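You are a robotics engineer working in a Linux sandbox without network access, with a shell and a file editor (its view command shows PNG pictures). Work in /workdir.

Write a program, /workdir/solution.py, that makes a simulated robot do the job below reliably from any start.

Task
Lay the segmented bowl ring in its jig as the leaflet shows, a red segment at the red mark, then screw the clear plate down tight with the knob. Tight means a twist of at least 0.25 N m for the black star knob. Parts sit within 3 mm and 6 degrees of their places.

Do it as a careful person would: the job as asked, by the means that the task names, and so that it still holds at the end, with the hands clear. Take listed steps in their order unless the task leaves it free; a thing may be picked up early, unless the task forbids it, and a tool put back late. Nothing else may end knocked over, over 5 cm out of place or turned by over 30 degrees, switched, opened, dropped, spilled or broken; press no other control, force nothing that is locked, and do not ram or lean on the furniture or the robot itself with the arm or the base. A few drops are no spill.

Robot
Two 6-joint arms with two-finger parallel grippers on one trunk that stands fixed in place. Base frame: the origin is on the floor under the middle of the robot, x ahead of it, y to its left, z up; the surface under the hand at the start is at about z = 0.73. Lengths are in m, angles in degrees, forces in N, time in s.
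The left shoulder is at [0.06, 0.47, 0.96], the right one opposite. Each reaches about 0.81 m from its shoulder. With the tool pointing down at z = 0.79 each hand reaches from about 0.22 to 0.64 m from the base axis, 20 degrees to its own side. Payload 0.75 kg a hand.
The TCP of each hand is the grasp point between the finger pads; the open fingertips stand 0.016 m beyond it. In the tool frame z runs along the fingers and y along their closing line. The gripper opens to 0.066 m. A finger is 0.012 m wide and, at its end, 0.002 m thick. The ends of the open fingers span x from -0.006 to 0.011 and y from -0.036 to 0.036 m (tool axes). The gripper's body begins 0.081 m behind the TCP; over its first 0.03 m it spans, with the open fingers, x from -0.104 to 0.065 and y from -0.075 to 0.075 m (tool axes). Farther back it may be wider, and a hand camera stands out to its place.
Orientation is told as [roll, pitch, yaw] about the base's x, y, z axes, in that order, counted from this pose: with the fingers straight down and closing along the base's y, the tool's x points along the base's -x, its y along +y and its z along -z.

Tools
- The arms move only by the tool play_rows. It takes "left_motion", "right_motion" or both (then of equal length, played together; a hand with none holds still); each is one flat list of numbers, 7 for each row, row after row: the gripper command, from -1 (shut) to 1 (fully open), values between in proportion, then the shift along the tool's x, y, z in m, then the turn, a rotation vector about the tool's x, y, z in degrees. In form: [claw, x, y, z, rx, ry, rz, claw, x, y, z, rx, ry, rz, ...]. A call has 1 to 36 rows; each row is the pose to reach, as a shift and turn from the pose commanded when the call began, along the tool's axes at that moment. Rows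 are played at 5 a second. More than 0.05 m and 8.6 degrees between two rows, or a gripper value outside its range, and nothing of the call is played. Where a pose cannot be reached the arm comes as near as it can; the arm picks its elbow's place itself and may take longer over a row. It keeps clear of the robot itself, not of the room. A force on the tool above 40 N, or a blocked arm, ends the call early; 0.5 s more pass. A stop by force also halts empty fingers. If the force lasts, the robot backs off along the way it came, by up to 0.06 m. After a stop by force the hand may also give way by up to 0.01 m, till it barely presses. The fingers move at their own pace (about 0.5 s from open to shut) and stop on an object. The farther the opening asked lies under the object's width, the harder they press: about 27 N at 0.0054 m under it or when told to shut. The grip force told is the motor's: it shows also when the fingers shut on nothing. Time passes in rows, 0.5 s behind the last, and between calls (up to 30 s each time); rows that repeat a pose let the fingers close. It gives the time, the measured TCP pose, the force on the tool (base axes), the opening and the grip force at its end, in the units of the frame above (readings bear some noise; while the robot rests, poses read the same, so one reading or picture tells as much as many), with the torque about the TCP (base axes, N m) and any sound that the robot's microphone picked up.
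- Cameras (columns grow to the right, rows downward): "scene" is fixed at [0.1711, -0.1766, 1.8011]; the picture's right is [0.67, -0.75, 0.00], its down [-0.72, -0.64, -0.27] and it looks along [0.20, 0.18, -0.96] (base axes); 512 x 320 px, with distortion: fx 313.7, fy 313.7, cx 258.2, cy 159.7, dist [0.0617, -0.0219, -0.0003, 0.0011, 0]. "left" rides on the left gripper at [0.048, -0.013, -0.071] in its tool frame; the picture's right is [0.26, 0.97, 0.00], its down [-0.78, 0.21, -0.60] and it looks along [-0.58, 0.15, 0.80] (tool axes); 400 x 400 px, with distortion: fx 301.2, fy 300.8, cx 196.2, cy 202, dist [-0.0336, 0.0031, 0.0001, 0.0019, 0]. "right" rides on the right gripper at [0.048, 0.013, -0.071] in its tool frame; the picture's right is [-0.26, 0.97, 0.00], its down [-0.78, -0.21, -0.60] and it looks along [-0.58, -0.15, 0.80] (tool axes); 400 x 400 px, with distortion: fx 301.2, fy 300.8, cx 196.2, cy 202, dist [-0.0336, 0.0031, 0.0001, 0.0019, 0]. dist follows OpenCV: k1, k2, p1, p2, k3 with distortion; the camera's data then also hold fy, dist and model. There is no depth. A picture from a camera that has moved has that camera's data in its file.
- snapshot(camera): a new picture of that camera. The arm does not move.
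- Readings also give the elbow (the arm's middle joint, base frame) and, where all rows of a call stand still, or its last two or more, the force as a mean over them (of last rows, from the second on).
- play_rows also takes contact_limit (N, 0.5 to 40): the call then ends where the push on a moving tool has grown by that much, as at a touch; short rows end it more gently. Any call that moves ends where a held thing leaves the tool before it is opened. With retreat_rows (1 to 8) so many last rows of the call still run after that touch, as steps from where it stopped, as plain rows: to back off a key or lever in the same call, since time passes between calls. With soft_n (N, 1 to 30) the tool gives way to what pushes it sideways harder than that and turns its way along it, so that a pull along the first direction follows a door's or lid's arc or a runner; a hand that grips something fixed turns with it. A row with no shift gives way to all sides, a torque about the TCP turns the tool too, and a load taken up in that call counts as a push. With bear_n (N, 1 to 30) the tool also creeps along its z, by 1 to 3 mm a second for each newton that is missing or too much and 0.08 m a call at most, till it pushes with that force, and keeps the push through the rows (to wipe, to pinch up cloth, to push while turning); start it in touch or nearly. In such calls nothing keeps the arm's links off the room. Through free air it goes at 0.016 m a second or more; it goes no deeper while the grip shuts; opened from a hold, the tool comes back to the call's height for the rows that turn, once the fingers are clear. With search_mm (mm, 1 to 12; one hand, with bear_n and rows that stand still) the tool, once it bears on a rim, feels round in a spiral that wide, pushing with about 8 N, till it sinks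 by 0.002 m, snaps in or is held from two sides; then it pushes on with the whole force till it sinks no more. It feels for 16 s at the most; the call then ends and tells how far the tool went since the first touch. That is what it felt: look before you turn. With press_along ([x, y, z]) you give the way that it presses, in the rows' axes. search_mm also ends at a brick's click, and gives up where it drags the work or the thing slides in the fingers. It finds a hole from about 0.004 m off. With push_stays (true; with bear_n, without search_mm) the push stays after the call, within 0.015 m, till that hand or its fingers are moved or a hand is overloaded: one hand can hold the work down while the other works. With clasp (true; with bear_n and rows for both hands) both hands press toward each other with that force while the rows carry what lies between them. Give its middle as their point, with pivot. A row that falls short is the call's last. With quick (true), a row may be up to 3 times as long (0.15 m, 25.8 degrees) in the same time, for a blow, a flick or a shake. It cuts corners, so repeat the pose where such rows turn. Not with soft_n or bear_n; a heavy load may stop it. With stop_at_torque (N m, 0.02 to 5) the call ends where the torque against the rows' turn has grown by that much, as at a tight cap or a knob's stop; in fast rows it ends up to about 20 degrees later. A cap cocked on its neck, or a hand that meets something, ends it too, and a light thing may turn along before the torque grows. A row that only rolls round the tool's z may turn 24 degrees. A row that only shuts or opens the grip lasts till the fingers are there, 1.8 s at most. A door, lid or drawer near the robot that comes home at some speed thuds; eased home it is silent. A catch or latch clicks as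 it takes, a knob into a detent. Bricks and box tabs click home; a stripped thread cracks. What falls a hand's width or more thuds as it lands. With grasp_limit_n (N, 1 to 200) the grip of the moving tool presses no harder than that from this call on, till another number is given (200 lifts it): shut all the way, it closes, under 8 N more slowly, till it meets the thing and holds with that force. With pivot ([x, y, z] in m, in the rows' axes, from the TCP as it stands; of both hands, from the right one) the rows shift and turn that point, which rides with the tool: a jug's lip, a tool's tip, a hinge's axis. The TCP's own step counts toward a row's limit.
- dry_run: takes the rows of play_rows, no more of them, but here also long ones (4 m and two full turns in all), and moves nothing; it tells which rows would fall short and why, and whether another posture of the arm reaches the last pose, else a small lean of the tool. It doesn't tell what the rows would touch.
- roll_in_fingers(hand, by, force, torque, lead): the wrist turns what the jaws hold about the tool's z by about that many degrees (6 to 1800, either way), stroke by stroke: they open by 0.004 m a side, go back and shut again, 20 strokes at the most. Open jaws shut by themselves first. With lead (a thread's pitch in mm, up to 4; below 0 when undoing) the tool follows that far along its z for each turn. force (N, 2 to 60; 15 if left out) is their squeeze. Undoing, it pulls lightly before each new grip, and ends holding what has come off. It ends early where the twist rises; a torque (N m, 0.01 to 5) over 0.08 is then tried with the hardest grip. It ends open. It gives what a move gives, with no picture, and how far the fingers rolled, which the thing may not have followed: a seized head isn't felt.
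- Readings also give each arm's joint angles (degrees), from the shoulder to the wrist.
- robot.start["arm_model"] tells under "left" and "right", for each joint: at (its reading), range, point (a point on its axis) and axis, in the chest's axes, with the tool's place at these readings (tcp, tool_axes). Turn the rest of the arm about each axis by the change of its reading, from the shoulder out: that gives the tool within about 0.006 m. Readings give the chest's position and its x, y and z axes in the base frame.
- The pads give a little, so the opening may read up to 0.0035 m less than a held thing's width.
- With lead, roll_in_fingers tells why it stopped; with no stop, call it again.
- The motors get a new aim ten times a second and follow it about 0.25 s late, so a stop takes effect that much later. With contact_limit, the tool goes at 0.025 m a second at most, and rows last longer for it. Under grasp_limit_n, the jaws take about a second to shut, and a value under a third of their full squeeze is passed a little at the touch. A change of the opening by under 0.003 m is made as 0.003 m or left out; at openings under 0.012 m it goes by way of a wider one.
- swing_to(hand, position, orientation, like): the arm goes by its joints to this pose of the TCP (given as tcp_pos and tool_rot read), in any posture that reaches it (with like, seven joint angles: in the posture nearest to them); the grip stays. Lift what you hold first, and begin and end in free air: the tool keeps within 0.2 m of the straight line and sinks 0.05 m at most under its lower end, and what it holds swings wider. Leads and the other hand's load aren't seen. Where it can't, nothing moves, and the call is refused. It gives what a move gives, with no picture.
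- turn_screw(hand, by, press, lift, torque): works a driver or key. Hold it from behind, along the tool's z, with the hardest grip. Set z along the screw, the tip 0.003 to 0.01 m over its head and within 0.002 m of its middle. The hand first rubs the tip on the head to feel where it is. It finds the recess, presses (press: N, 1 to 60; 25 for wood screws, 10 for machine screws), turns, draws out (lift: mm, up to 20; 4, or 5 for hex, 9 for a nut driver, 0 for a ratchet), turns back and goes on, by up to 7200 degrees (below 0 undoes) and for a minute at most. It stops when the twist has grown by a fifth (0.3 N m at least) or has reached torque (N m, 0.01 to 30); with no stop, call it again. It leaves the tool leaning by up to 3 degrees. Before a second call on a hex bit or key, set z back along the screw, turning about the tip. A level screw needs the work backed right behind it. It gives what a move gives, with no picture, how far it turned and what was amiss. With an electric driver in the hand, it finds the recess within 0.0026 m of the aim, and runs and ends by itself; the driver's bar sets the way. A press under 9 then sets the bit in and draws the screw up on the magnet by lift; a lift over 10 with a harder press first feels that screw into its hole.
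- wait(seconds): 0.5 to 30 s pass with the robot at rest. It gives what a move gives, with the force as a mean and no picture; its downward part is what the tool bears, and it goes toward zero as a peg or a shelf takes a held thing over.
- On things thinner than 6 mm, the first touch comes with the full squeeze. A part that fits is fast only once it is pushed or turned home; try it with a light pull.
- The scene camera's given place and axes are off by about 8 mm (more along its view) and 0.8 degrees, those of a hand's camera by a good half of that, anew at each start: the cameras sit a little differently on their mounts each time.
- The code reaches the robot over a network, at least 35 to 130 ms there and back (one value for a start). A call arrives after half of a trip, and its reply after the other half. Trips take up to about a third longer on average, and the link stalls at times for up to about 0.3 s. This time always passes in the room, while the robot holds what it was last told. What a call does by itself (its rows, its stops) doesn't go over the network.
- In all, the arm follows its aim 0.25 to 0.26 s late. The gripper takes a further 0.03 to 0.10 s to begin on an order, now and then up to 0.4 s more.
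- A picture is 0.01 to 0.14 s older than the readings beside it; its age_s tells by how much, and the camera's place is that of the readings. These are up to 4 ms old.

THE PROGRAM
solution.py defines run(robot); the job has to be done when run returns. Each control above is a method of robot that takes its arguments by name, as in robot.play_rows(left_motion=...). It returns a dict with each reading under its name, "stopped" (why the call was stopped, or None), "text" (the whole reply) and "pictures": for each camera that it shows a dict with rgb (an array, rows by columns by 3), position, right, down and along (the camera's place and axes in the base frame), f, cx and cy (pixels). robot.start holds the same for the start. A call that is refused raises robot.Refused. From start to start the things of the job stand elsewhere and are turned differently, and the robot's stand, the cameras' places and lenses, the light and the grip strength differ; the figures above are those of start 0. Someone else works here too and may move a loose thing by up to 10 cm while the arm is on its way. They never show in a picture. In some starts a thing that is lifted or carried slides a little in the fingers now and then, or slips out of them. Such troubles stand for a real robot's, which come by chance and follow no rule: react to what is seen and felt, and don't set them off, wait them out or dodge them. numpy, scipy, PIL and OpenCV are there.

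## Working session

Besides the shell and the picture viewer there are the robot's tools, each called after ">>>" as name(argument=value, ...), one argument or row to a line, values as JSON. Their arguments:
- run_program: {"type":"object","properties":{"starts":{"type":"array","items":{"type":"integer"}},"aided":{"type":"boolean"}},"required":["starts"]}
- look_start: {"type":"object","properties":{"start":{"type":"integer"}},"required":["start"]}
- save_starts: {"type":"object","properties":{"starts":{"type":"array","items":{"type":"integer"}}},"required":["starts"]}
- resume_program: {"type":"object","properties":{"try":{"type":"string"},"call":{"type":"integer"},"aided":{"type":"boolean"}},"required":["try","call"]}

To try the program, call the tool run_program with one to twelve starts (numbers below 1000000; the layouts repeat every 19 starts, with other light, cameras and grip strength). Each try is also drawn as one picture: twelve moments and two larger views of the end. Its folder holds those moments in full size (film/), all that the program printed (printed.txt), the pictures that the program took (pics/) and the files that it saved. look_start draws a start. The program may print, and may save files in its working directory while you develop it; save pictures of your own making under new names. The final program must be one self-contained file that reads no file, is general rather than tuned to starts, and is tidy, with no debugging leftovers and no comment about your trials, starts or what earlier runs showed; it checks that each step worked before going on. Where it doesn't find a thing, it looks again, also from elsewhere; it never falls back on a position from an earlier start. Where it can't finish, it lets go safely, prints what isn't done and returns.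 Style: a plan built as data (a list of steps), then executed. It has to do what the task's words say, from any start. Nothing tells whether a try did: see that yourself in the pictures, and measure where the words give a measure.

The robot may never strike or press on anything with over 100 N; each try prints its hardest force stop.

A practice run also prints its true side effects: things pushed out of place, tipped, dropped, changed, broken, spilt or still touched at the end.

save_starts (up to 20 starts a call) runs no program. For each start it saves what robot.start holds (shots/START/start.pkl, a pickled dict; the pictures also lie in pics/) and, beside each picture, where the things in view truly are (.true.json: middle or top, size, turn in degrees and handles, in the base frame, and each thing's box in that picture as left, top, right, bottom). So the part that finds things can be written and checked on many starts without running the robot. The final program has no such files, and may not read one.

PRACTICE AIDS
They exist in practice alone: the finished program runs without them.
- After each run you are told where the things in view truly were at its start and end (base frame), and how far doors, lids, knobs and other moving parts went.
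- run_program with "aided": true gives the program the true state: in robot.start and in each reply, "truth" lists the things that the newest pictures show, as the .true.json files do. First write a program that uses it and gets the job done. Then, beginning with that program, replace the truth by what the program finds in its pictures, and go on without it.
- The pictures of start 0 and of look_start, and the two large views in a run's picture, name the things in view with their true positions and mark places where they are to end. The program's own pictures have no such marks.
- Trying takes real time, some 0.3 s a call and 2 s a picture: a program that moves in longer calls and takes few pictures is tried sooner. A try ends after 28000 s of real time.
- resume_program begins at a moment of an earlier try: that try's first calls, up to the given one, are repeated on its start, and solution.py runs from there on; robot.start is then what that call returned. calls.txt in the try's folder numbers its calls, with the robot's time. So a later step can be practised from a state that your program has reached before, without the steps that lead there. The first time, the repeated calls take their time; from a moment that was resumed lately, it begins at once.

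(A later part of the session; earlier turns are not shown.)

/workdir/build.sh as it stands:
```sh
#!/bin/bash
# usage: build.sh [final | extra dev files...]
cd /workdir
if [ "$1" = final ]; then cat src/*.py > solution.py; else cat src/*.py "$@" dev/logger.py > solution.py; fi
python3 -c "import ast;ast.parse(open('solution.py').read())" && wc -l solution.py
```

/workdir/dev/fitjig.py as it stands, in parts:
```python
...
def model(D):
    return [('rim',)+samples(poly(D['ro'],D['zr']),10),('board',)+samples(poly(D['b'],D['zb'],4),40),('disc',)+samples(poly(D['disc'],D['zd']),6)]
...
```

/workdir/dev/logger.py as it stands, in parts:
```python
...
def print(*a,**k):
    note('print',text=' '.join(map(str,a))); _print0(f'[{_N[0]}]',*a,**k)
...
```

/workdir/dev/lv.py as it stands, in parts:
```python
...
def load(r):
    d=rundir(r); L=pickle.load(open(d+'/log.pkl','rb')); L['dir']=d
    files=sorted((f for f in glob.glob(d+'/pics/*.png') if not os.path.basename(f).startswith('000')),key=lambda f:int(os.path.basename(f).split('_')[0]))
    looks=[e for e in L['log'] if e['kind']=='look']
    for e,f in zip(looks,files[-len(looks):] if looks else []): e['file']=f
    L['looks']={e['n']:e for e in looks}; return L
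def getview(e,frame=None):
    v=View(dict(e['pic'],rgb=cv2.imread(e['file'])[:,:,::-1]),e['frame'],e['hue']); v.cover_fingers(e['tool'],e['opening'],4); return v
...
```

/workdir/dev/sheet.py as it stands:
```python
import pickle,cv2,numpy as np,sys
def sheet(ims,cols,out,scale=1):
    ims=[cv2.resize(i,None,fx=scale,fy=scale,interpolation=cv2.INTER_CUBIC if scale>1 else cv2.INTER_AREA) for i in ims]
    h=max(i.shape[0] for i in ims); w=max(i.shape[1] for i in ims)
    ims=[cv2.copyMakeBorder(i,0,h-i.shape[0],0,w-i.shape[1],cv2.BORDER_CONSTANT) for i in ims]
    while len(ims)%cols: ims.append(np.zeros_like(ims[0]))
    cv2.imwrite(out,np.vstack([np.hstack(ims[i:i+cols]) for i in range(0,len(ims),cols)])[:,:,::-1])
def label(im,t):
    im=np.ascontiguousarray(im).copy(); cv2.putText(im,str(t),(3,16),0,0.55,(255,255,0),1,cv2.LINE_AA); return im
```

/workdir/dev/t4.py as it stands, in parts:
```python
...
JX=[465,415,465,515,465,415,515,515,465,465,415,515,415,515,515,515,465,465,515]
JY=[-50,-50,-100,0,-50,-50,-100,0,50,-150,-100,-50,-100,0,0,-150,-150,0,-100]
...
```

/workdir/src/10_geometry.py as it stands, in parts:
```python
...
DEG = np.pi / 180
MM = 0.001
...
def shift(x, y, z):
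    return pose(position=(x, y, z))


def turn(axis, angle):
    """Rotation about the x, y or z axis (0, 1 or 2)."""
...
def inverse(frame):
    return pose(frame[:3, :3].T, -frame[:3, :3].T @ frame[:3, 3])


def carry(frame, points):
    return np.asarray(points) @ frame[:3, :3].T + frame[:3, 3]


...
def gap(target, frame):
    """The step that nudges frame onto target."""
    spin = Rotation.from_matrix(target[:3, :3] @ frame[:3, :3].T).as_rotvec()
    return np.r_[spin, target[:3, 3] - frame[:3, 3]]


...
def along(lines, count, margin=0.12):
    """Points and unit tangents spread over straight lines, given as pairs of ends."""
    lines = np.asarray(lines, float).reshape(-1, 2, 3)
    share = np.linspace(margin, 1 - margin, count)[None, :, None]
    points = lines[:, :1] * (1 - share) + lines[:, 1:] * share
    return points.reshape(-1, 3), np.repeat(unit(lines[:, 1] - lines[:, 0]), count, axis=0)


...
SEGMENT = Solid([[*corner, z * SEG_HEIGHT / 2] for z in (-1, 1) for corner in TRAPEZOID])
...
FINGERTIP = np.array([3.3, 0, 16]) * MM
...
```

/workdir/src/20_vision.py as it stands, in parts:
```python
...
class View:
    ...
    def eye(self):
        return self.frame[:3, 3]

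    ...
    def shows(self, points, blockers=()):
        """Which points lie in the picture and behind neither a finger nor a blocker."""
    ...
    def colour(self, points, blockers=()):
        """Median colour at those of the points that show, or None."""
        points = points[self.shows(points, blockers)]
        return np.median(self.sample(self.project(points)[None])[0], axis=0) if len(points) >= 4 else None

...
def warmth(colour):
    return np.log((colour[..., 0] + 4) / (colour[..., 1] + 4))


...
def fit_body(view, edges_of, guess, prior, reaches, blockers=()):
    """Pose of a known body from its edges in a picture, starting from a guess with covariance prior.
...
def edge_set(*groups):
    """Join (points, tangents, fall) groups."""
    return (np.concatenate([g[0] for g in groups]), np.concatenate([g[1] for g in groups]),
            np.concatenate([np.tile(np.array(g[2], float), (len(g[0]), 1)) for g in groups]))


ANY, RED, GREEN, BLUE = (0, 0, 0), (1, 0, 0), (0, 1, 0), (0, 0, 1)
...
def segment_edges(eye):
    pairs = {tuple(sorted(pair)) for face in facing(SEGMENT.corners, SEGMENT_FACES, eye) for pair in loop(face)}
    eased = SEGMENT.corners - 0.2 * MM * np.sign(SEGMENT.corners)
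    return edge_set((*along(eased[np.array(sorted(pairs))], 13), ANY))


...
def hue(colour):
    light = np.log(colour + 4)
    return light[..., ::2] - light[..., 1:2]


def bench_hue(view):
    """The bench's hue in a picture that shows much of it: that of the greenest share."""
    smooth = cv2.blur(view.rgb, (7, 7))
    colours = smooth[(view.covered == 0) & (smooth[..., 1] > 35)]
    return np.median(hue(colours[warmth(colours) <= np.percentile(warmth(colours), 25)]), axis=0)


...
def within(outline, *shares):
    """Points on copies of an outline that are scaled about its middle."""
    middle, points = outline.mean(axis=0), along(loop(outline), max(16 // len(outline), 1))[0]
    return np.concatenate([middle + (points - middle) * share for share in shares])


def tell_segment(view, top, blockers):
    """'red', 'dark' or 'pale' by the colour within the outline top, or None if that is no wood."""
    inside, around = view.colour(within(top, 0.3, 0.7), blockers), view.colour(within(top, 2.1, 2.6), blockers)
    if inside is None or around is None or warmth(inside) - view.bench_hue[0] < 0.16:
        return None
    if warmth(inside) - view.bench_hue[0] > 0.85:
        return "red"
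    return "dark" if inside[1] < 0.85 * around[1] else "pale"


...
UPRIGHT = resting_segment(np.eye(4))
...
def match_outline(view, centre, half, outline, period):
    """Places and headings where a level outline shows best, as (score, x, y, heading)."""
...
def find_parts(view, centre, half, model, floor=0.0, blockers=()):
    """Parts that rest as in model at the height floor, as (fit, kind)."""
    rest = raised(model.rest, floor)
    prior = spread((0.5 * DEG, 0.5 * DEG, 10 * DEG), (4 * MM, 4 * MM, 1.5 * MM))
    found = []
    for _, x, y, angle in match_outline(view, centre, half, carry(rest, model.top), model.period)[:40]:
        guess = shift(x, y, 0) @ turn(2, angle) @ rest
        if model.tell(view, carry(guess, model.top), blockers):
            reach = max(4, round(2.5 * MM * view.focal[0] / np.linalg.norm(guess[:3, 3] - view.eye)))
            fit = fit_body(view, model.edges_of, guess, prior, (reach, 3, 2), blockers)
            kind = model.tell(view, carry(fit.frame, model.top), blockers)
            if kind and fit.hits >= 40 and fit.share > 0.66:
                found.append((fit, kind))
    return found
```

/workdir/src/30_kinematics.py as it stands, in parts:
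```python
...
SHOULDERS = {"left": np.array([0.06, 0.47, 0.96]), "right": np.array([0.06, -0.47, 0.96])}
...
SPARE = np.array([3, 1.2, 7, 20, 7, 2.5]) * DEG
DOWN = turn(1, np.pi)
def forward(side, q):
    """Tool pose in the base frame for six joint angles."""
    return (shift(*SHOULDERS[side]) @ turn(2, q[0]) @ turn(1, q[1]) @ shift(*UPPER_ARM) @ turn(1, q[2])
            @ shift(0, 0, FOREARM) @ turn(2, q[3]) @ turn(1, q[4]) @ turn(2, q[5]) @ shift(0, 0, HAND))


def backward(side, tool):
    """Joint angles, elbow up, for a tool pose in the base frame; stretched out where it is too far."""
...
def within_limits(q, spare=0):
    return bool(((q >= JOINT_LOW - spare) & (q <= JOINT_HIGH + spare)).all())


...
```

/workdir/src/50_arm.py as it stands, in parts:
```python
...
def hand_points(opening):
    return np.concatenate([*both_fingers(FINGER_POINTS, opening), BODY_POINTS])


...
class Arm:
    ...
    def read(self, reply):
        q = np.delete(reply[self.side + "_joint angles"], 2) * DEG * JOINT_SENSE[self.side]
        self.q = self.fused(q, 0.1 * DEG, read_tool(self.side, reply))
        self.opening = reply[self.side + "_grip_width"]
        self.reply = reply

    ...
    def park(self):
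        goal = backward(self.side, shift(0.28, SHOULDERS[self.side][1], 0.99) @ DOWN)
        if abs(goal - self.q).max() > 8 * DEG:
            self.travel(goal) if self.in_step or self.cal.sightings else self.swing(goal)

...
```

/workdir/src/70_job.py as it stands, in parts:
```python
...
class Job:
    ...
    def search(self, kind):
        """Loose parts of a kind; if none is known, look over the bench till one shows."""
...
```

View /workdir/dev/a.png

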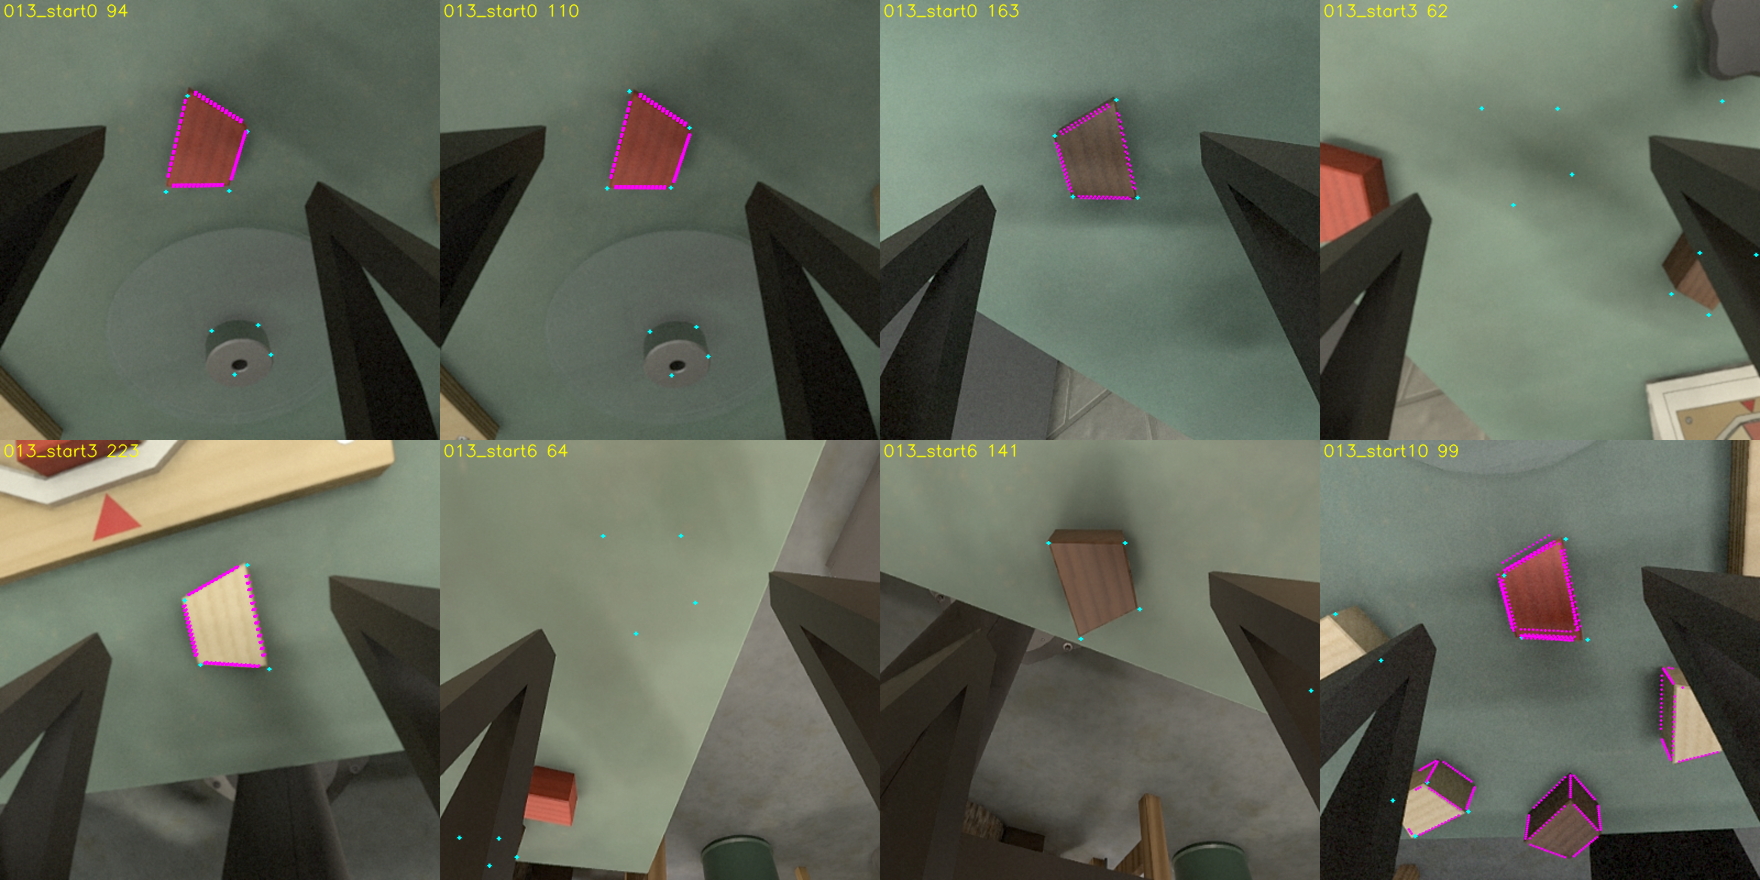

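```bash
cd /workdir; python3 - <<'EOF'
def sub(path, old, new, count=1):
    s=open(path).read(); assert s.count(old)>=1, (path, old[:60]); open(path,'w').write(s.replace(old,new,count))
sub('src/20_vision.py','''    eased = SEGMENT.corners - 0.2 * MM * np.sign(SEGMENT.corners)
    return edge_set((*along(eased[np.array(sorted(pairs))], 13), ANY))
''','''    return edge_set((*along(SEGMENT.corners[np.array(sorted(pairs))], 13), ANY))
''')
sub('src/20_vision.py','''            reach = max(4, round(2.5 * MM * view.focal[0] / np.linalg.norm(guess[:3, 3] - view.eye)))
            fit = fit_body(view, model.edges_of, guess, prior, (reach, 3, 2), blockers)''','''            reach = max(4, round(3 * MM * view.focal[0] / np.linalg.norm(guess[:3, 3] - view.eye)))
            fit = fit_body(view, model.edges_of, guess, prior, (reach, 0.8 * reach, 0.55 * reach), blockers)''')
EOF
cd dev; python3 - <<'EOF'
from lv import *
L=load('013_start10')
for e in L['log']:
    if e['n'] in (145,150) and e['kind']=='follow': print(e['goal']/DEG,e['q']/DEG,e['q0']/DEG)
    if e['n']==145 and e['kind']=='call': print({k:v for k,v in e['r'].items() if 'left' not in k}, len(e['args']['right_motion'])//7)
print(L['start']['arm_model']['right'])
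EOF
sed -n 1,12p /workdir/runs/013_start10/calls.txt | cut -c1-200;  sed -n 145,147p /workdir/runs/013_start10/calls.txt | cut -c1-600
```

```text
{'stopped': None, 't': 388.9, 'right_tcp_pos': [0.2315, 0.0773, 0.8013], 'right_tool_rot': [1.2, -3.0, 126.8], 'right_contact_force': [0.3, -7.3, 2.6], 'right_wrist_torque': [-0.04, 0.26, 0.06], 'right_grip_width': 0.0656, 'right_gripper_force': 0.1, 'right_joint angles': [71.5, 55.8, 0.0, 49.4, 3.2, 74.2, -56.2], 'right_elbow': [0.149, -0.203, 1.0792], 'right hand out of reach, approached as far as the arm can': "row 15 (row 15: the arm would meet the robot's body; short by 0.004 m and 1.0 degrees)", "right joints allow a turn about the tool's z of": [0.0, -110.0], 'chest position': [0.0, 0.0001, 0.96], 'chest axes': [[1.0, 0.0, 0.0], [0.0, 1.0, 0.0], [0.0, 0.0, 1.0]], 'pictures': {}} 18
[ 72.9  55.8  49.    3.5  74.2 -55.8] [ 71.5  55.7  49.5   3.3  74.2 -56.2] [ 40.1  49.6  58.7   4.3  70.8 -45.1]
[ 72.9  55.8  49.    3.5  74.2 -55.8] [ 72.4  53.6  50.5   3.2  74.  -55.9] [ 71.7  49.7  52.2   3.4  74.5 -56. ]
{'at': [50.23, 7.63, 0.0, 73.9, 0.04, 99.06, 50.06], 'range': [[-175.0, 175.0], [-104.0, 70.0], [0.0, 0.0], [2.0, 178.0], [-175.0, 175.0], [-105.0, 126.0], [-175.0, 175.0]], 'point': [[0.06, -0.47, -0.0481], [0.06, -0.47, 0.0], [0.06, -0.47, 0.0], [0.1232, -0.394, 0.2894], [0.2498, -0.242, 0.3189], [0.3131, -0.166, 0.3336], [0.3123, -0.1667, 0.2289]], 'axis': [[0.0, 0.0, 1.0], [-0.7686, 0.6398, 0.0], [0.0, 0.0, 0.0], [-0.7686, 0.6398, 0.0], [0.6328, 0.7602, 0.1473], [-0.7686, 0.6397, 0.0006], [-0.0071, -0.0075, -0.9999]], 'slides': [False, False, False, False, False, False, False], 'tcp': [0.3117, -0.1675, 0.1339], 'tool_axes': [[-1.0, -0.0021, 0.0063], [-0.0022, 1.0, -0.0075], [-0.0063, -0.0075, -1.0]]}
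1 0.1 s snapshot
2 2.0 s swing_to
3 2.8 s swing_to
4 8.0 s play_rows
5 8.0 s snapshot
6 15.9 s play_rows
7 17.5 s play_rows
8 17.6 s snapshot
9 25.5 s play_rows
10 33.1 s play_rows
11 33.1 s snapshot
12 41.1 s play_rows
145 388.9 s play_rows
146 390.6 s play_rows
147 392.4 s play_rows
```

```bash
cd /workdir/dev; cat > t11.py <<'EOF'
# colour statistics of segments against truth
from lv import *
from t4 import JX,JY
rows=[]
for r in sys.argv[1:]:
    L=load(r); st=int(L['dir'].split('start')[-1]); J=shift(JX[st%19]*MM,JY[st%19]*MM,0.73)
    for n,e in L['looks'].items():
        if e['hue'] is None or not e['truth'] or e['in_hand'] is not None: continue
        v=getview(e)
        for t in e['truth']:
            if 'segment' not in t['name']: continue
            f=inverse(J)@shift(*t['centre'])@turn(2,t['yaw']*DEG if 'yaw' in t else t['turn']*DEG)
            if f[2,3]>0.013: continue
            top=carry(f,UPRIGHT.top)
            if not v.shows(top).all() or np.linalg.norm(f[:3,3]-v.eye)>0.45: continue
            i,a=v.colour(within(top,0.3,0.7)),v.colour(within(top,2.1,2.6))
            if a is None: continue
            rows.append((t['name'][0],*(hue(i)-e['hue']),np.log((i[1]+4)/(a[1]+4)),i[1],i.max()))
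import collections
for k in 'rdp':
    A=np.array([r[1:] for r in rows if r[0]==k],float); A=np.c_[A,A[:,0]+A[:,1]]; np.set_printoptions(precision=2)
    print(k,len(A)); print(np.percentile(A,[0,1,5,50,95,99,100],axis=0).T)
pickle.dump(rows,open('col.pkl','wb'))
EOF
grep -n "JX" t4.py | head -3; python3 -c "
from lv import *
L=load('013_start0'); print(L['start']['truth'][0])"
```

```text
3:JX=[465,415,465,515,465,415,515,515,465,465,415,515,415,515,515,515,465,465,515]
11:    J=np.array([JX[s],JY[s],730])
{'name': 'red segment', 'centre': [0.413, 0.228, 0.741], 'size': [0.04, 0.026, 0.022], 'yaw': -36.0, 'tilt': 0, 'foot_top_z': [0.73, 0.752]}
```

```bash
cd /workdir/dev; sed -i 's/^from t4 import JX,JY/JX=[465,415,465,515,465,415,515,515,465,465,415,515,415,515,515,515,465,465,515]; JY=[-50,-50,-100,0,-50,-50,-100,0,50,-150,-100,-50,-100,0,0,-150,-150,0,-100]/' t11.py; cat >> lv.py <<'EOF'
JX=[465,415,465,515,465,415,515,515,465,465,415,515,415,515,515,515,465,465,515]; JY=[-50,-50,-100,0,-50,-50,-100,0,50,-150,-100,-50,-100,0,0,-150,-150,0,-100]
def truejig(L):
    st=int(L['dir'].split('start')[-1])%19; return shift(JX[st]*MM,JY[st]*MM,0.73)
EOF
python3 t11.py 012 013_start0 013_start3 013_start6 013_start10 009_start1 009_start15
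cat > e9.py <<'EOF'

def run(robot):
    job=Job(robot); job.arms[1].park(); job.arms[0].park()
    for arm in job.arms:
        s=1 if arm.side=='right' else -1
        for z,lean,roll in ((0.757,0,0),(0.757,0,90),(0.757,0,180),(0.757,-20,0),(0.757,25,0),(0.85,0,0),(1.0,0,0)):
            out=[]
            for r in (0.3,0.4,0.45,0.5,0.55,0.59):
                T=lambda a:shift(*SHOULDERS[arm.side][:2],z)@turn(2,s*a*DEG)@shift(r,0,0)@turn(1,-lean*DEG)@turn(2,roll*0.94*DEG)@DOWN
                if not within_limits(backward(arm.side,T(50))): out.append('-'); continue
                o=inverse(forward(arm.side,arm.command))
                rows=[[1,*g[3:],*g[:3]/DEG] for g in (gap(o@T(a),np.eye(4)) for a in range(50,102,2))]
                try: t=robot.dry_run(**{arm.side+'_motion':np.ravel(rows).tolist()})['text']
                except Exception as e: t=str(e)
                import re
                m=re.search(r'rows? (\d+)',t); out.append(48+2*int(m.group(1)) if m else 'ok')
                if r==0.5 and z==0.85 and s==1: print(t[:400])
            print(arm.side,z,lean,roll,out)
            if s<0: break
EOF
cd ..; ./build.sh dev/e9.py
```

```text
r 55
[[  0.96   0.96   0.96   1.06   1.18   1.2    1.22]
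 [ -0.2   -0.18  -0.13  -0.06  -0.02  -0.01  -0.01]
 [ -0.96  -0.95  -0.89  -0.52  -0.36  -0.18  -0.07]
 [ 28.43  29.21  31.89  56.49  80.17  81.05  81.52]
 [ 82.63  82.86  89.59 153.07 186.82 189.87 190.52]
 [  0.94   0.94   0.95   1.     1.06   1.07   1.07]]
d 53
[[  0.4    0.4    0.4    0.43   0.49   0.51   0.51]
 [ -0.15  -0.14  -0.1   -0.05  -0.02  -0.01  -0.01]
 [ -0.88  -0.84  -0.71  -0.4   -0.26  -0.25  -0.24]
 [ 31.28  37.78  44.62  61.21  78.52  95.07  97.1 ]
 [ 44.82  51.81  59.93  83.21 102.41 115.35 118.11]
 [  0.34   0.34   0.35   0.38   0.4    0.41   0.41]]
p 134
[[  0.26   0.27   0.27   0.29   0.31   0.32   0.33]
 [ -0.19  -0.19  -0.18  -0.14  -0.12  -0.11  -0.11]
 [  0.03   0.09   0.22   0.55   0.66   0.76   0.93]
 [ 92.9   95.9  108.58 172.63 213.35 219.41 220.05]
 [107.8  110.1  124.3  195.27 235.6  246.65 247.83]
 [  0.09   0.1    0.11   0.15   0.17   0.18   0.18]]
1351 solution.py
```

>>> run_program(
  starts=[10],
  aided=true,
)

```text
start 10: the program ran to its end; ended at 6 s after 44 calls; force stops 0; side effects: none; picture: runs/014_start10/film.png
truly, at the start (base frame, m): red segment middle [0.343, 0.082, 0.741], turned 5.0 degrees; pale segment middle [0.358, -0.303, 0.741], turned -135.0 degrees; dark segment middle [0.221, 0.086, 0.741], turned 135.0 degrees; pale segment middle [0.358, -0.23, 0.741], turned 16.0 degrees; red segment middle [0.411, -0.43, 0.741], turned -179.0 degrees; pale segment middle [0.333, 0.242, 0.741], turned -84.0 degrees; dark segment middle [0.252, -0.202, 0.741], turned -148.0 degrees; pale segment middle [0.241, 0.161, 0.741], turned -64.0 degrees; red segment middle [0.252, -0.455, 0.741], turned 65.0 degrees; pale segment middle [0.333, 0.181, 0.741], turned -74.0 degrees; dark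 segment middle [0.343, -0.367, 0.741], turned 47.0 degrees; pale segment middle [0.281, 0.019, 0.741], turned 179.0 degrees; clear press plate middle [0.468, 0.083, 0.742], turned -85.0 degrees; black star knob middle [0.489, -0.349, 0.742], turned -139.0 degrees; hardwood dowel middle [0.655, -0.177, 1.274], turned -90.0 degrees; timber offcut middle [0.65, -0.115, 1.277], turned -85.0 degrees
truly, at the end (base frame, m): red segment middle [0.343, 0.082, 0.741], turned 5.0 degrees; pale segment middle [0.358, -0.303, 0.741], turned -135.0 degrees; dark segment middle [0.221, 0.086, 0.741], turned 135.0 degrees; pale segment middle [0.358, -0.23, 0.741], turned 16.0 degrees; red segment middle [0.411, -0.43, 0.741], turned -179.0 degrees; pale segment middle [0.333, 0.242, 0.741], turned -84.0 degrees; dark segment middle [0.252, -0.202, 0.741], turned -148.0 degrees; pale segment middle [0.241, 0.161, 0.741], turned -64.0 degrees; red segment middle [0.252, -0.455, 0.741], turned 65.0 degrees; pale segment middle [0.333, 0.181, 0.741], turned -74.0 degrees; dark segment middle [0.343, -0.367, 0.741], turned 47.0 degrees; pale segment middle [0.281, 0.019, 0.741], turned 179.0 degrees; clear press plate middle [0.468, 0.083, 0.742], turned -85.0 degrees; black star knob middle [0.489, -0.349, 0.742], turned -139.0 degrees; dark wooden button middle [0.315, 0.48, 0.749], turned -90.0 degrees; brass cap nut middle [0.315, 0.525, 0.758], turned -90.0 degrees
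[8] right 0.757 0 0 [54, 62, 66, 68, 70, 72]
[14] right 0.757 0 90 [54, 66, 70, 72, 74, 76]
[20] right 0.757 0 180 [50, 50, 50, 50, 50, 50]
[24] right 0.757 -20 0 [56, 64, 68, 70, '-', '-']
[27] right 0.757 25 0 ['-', '-', '-', 66, 70, 70]
[31] right hand would fall short: row 13, 14, 15, 16, 17, 18, 19, 20, 21, 22, 23, 24, 25, 26 (row 13: the arm would meet the robot's body; short by 0.018 m and 2.0 degrees; no clear posture reaches the last pose from here)
[33] right 0.85 0 0 [60, 68, 72, 74, 74, 76]
[38] right 1.0 0 0 ['ok', 'ok', 'ok', 'ok', 'ok', '-']
[44] left 0.757 0 0 [54, 62, 66, 68, 70, 72]
calls 44 t 3.6 cpu 0
```

```bash
cd /workdir; cat > dev/e9.py <<'EOF'

def run(robot):
    import re
    job=Job(robot); job.arms[1].park(); job.arms[0].park()
    arm=job.arms[0]; P=hand_points(0.066)
    for z,lean,yaw in ((0.757,0,90),(0.757,0,0),(0.757,0,179),(0.757,20,0),(0.757,-20,179),(0.757,20,45),(0.757,-20,135),(0.80,0,90),(0.85,0,90),(0.9,0,90),(0.95,0,90)):
        out=[]
        for y in (-0.5,-0.42,-0.35,-0.25,-0.1,0.0,0.08):
            T=lambda x:shift(x,y,z)@turn(2,yaw*DEG)@turn(1,lean*DEG)@DOWN
            xs=0.295-0.005*np.arange(36)
            lim=next((x for x in xs if not within_limits(backward(arm.side,T(x)),SPARE)),0)
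            if lim>0.25: out.append('   -   '); continue
            o=inverse(forward(arm.side,arm.command))
            rows=[[1,*g[3:],*g[:3]/DEG] for g in (gap(o@T(x),np.eye(4)) for x in xs)]
            try: t=robot.dry_run(**{arm.side+'_motion':np.ravel(rows).tolist()})['text']
            except Exception as e: t=str(e)
            m=re.search(r'rows? (\d+)',t)
            if not m: out.append('  ok   '); continue
            x=xs[int(m.group(1))-1]; W=carry(T(x),P); W=W[W[:,2]<0.9]
            out.append(f"{x*1e3:3.0f}{'b' if 'body' in t else 'j'}{W[:,0].min()*1e3 if len(W) else 0:3.0f}")
        print(z,lean,yaw,*out)
EOF
./build.sh dev/e9.py
python3 - <<'EOF'
def sub(path, old, new, count=1):
    s=open(path).read(); assert s.count(old)>=1, (path, old[:60]); open(path,'w').write(s.replace(old,new,count))
sub('src/20_vision.py','''    inside, around = view.colour(within(top, 0.3, 0.7), blockers), view.colour(within(top, 2.1, 2.6), blockers)
    if inside is None or around is None or warmth(inside) - view.bench_hue[0] < 0.16:
        return None
    if warmth(inside) - view.bench_hue[0] > 0.85:
        return "red"
    return "dark" if inside[1] < 0.85 * around[1] else "pale"
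''','''    inside = view.colour(within(top, 0.3, 0.7), blockers)
    if inside is None:
        return None
    red, blue = hue(inside) - view.bench_hue
    if red < 0.18 or red - blue < 0.3:
        return None
    return "red" if red + blue > 0.66 else "dark" if red + blue > 0.26 else "pale"
''')
EOF
cd dev; python3 - <<'EOF'
from lv import *
for r,k in (('013_start0',94),('013_start0',163),('013_start3',223),('013_start6',141),('013_start10',99)):
    L=load(r); e=L['looks'][k]; v=getview(e); c=carry(e['tool'],FINGERTIP)
    print(r,k,[np.round(m,2) for m in match_outline(v,c,0.13,carry(UPRIGHT.rest,UPRIGHT.top),2*np.pi)[:2]],[(f.hits,round(f.share,2),kind,f.frame[:3,3]/MM) for f,kind in find_parts(v,c,0.13,UPRIGHT)][:2])
EOF
```

```text
1353 solution.py
013_start0 94 [array([ 1. , -0.1,  0.3,  5.6]), array([ 1. , -0.1,  0.3,  5.6])] [(52, np.float64(1.0), 'red', array([-54. , 278.4,  11.6])), (52, np.float64(1.0), 'red', array([-54. , 278.4,  11.6]))]
013_start0 163 [array([ 1. ,  0.1, -0.3,  2.5]), array([ 1. ,  0.1, -0.3,  2.5])] [(48, np.float64(0.92), 'dark', array([  49.4, -314.3,   11.3])), (43, np.float64(0.83), 'dark', array([  49.2, -314.2,   11.8]))]
013_start3 223 [array([ 1. , -0.1, -0. ,  0. ]), array([ 1. , -0.1, -0. ,  0. ])] [(52, np.float64(1.0), 'pale', array([-146.7,  -33.4,   12.3])), (52, np.float64(1.0), 'pale', array([-146.7,  -33.4,   12.3]))]
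013_start6 141 [array([ 0.9, -0.2, -0. ,  3.8]), array([ 0.5, -0.2,  0.1,  5.8])] []
013_start10 99 [array([ 1. , -0.1,  0.2,  0.1]), array([ 1. , -0.1,  0.2,  0. ])] [(48, np.float64(0.92), 'red', array([-71.6, 183.1,  12.9])), (52, np.float64(1.0), 'red', array([-71.5, 183. ,  13. ]))]
```

>>> run_program(
  starts=[10],
  aided=true,
)

```text
start 10: the program ran to its end; ended at 8 s after 70 calls; force stops 0; side effects: none; picture: runs/015_start10/film.png
truly, at the start (base frame, m): red segment middle [0.343, 0.082, 0.741], turned 5.0 degrees; pale segment middle [0.358, -0.303, 0.741], turned -135.0 degrees; dark segment middle [0.221, 0.086, 0.741], turned 135.0 degrees; pale segment middle [0.358, -0.23, 0.741], turned 16.0 degrees; red segment middle [0.411, -0.43, 0.741], turned -179.0 degrees; pale segment middle [0.333, 0.242, 0.741], turned -84.0 degrees; dark segment middle [0.252, -0.202, 0.741], turned -148.0 degrees; pale segment middle [0.241, 0.161, 0.741], turned -64.0 degrees; red segment middle [0.252, -0.455, 0.741], turned 65.0 degrees; pale segment middle [0.333, 0.181, 0.741], turned -74.0 degrees; dark segment middle [0.343, -0.367, 0.741], turned 47.0 degrees; pale segment middle [0.281, 0.019, 0.741], turned 179.0 degrees; clear press plate middle [0.468, 0.083, 0.742], turned -85.0 degrees; black star knob middle [0.489, -0.349, 0.742], turned -139.0 degrees; hardwood dowel middle [0.655, -0.177, 1.274], turned -90.0 degrees; timber offcut middle [0.65, -0.115, 1.277], turned -85.0 degrees
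truly, at the end (base frame, m): red segment middle [0.343, 0.082, 0.741], turned 5.0 degrees; pale segment middle [0.358, -0.303, 0.741], turned -135.0 degrees; dark segment middle [0.221, 0.086, 0.741], turned 135.0 degrees; pale segment middle [0.358, -0.23, 0.741], turned 16.0 degrees; red segment middle [0.411, -0.43, 0.741], turned -179.0 degrees; pale segment middle [0.333, 0.242, 0.741], turned -84.0 degrees; dark segment middle [0.252, -0.202, 0.741], turned -148.0 degrees; pale segment middle [0.241, 0.161, 0.741], turned -64.0 degrees; red segment middle [0.252, -0.455, 0.741], turned 65.0 degrees; pale segment middle [0.333, 0.181, 0.741], turned -74.0 degrees; dark segment middle [0.343, -0.367, 0.741], turned 47.0 degrees; pale segment middle [0.281, 0.019, 0.741], turned 179.0 degrees; clear press plate middle [0.468, 0.083, 0.742], turned -85.0 degrees; black star knob middle [0.489, -0.349, 0.742], turned -139.0 degrees; dark wooden button middle [0.315, 0.48, 0.749], turned -90.0 degrees; brass cap nut middle [0.315, 0.525, 0.758], turned -90.0 degrees
[8] 0.757 0 90 250b172 250b172 250b172 250b172 250b172 250b172    -   
[14] 0.757 0 0 230b158 230b158 230b158 230b158 235b163 235b163    -   
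[20] 0.757 0 179 295j182 275b162 200b 87 200b 87 200b 87 200b 87    -   
[26] 0.757 20 0 200b153 190b143 180b133 180b133 180b133 180b133    -   
[31] 0.757 -20 179    -    225b151 180b106 180b106 180b106 180b106    -   
[37] 0.757 20 45 220b162 220b162 220b162 220b162 220b162 220b162    -   
[44] 0.757 -20 135 220b147 220b147 220b147 220b147 220b147 220b147 220b147
[51] 0.8 0 90 240b162 235b157 230b152 230b152 230b152 230b152 230b152
[58] 0.85 0 90 220b157 215b152 210b147 210b147 210b147 210b147 210b147
[64] 0.9 0 90 195b155 190b150   ok      ok      ok      ok       -   
[70] 0.95 0 90 145b  0 140b  0   ok      ok      ok      ok       -   
calls 70 t 3.7 cpu 0
```

```bash
cd /workdir/dev; python3 - <<'EOF'
from lv import *
np.set_printoptions(precision=2)
L=load('013_start6'); e=L['looks'][141]; v=getview(e); c=carry(e['tool'],FINGERTIP)
m=match_outline(v,c,0.13,carry(UPRIGHT.rest,UPRIGHT.top),2*np.pi)[0]
g=shift(m[1],m[2],0)@turn(2,m[3])@UPRIGHT.rest
i=v.colour(within(carry(g,UPRIGHT.top),.3,.7)); print(i,hue(i),e['hue'],bench_hue(v), g[:3,3]/MM)
for r in ('013_start6','013_start3','013_start0','013_start10'):
    L=load(r)
    for side in ('right','left'):
        H=np.array([bench_hue(getview(e))-e['hue'] for e in L['looks'].values() if e['arm']==side and e['hue'] is not None and e['who'].startswith(('pick','look_at'))])
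        print(r,side,H.min(0),np.median(H,0),H.max(0))
L=load('013_start6'); print([(k,f[:3,3]/MM) for k,f,s in L['looks'][141]['things'] if k=='dark'],[(t['centre']) for t in L['looks'][141]['truth']])
EOF
```

```text
[72.64 50.78 37.77] [ 0.34 -0.27] [-0.09 -0.21] [-0.09 -0.21] [-177.23  -19.26   11.  ]
013_start6 right [-0.02 -0.05] [-0.01 -0.01] [ 0. -0.]
013_start6 left [-0.02 -0.01] [ 0. -0.] [0.01 0.  ]
013_start3 right [-0.02 -0.01] [-0.01 -0.  ] [0. 0.]
013_start3 left [-0.03 -0.01] [-0.01 -0.01] [-0. -0.]
013_start0 right [-0.02 -0.01] [-0. -0.] [0.01 0.  ]
013_start0 left [-0.02 -0.01] [-0.01 -0.  ] [0. 0.]
013_start10 right [-0.01 -0.01] [ 0.   -0.01] [ 0.01 -0.  ]
013_start10 left [-0.02 -0.01] [-0.02 -0.01] [ 0. -0.]
[('dark', array([-180.37,  -20.74,   11.2 ])), ('dark', array([-177.3 , -141.2 ,   11.15])), ('dark', array([-154.58, -304.69,   11.79]))] [[0.546, -0.047, 0.756], [0.467, -0.222, 0.741], [0.335, -0.12, 0.741], [0.384, -0.315, 0.741], [0.453, -0.099, 0.756], [0.337, -0.241, 0.741], [0.338, 0.136, 0.741], [0.545, -0.154, 0.756], [0.359, -0.405, 0.741], [0.406, 0.061, 0.741], [0.599, 0.173, 0.742], [0.537, -0.271, 0.742], [0.415, 0.48, 0.749], [0.415, 0.525, 0.758], [0.415, 0.572, 0.757], [0.415, 0.55, 0.74]]
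```

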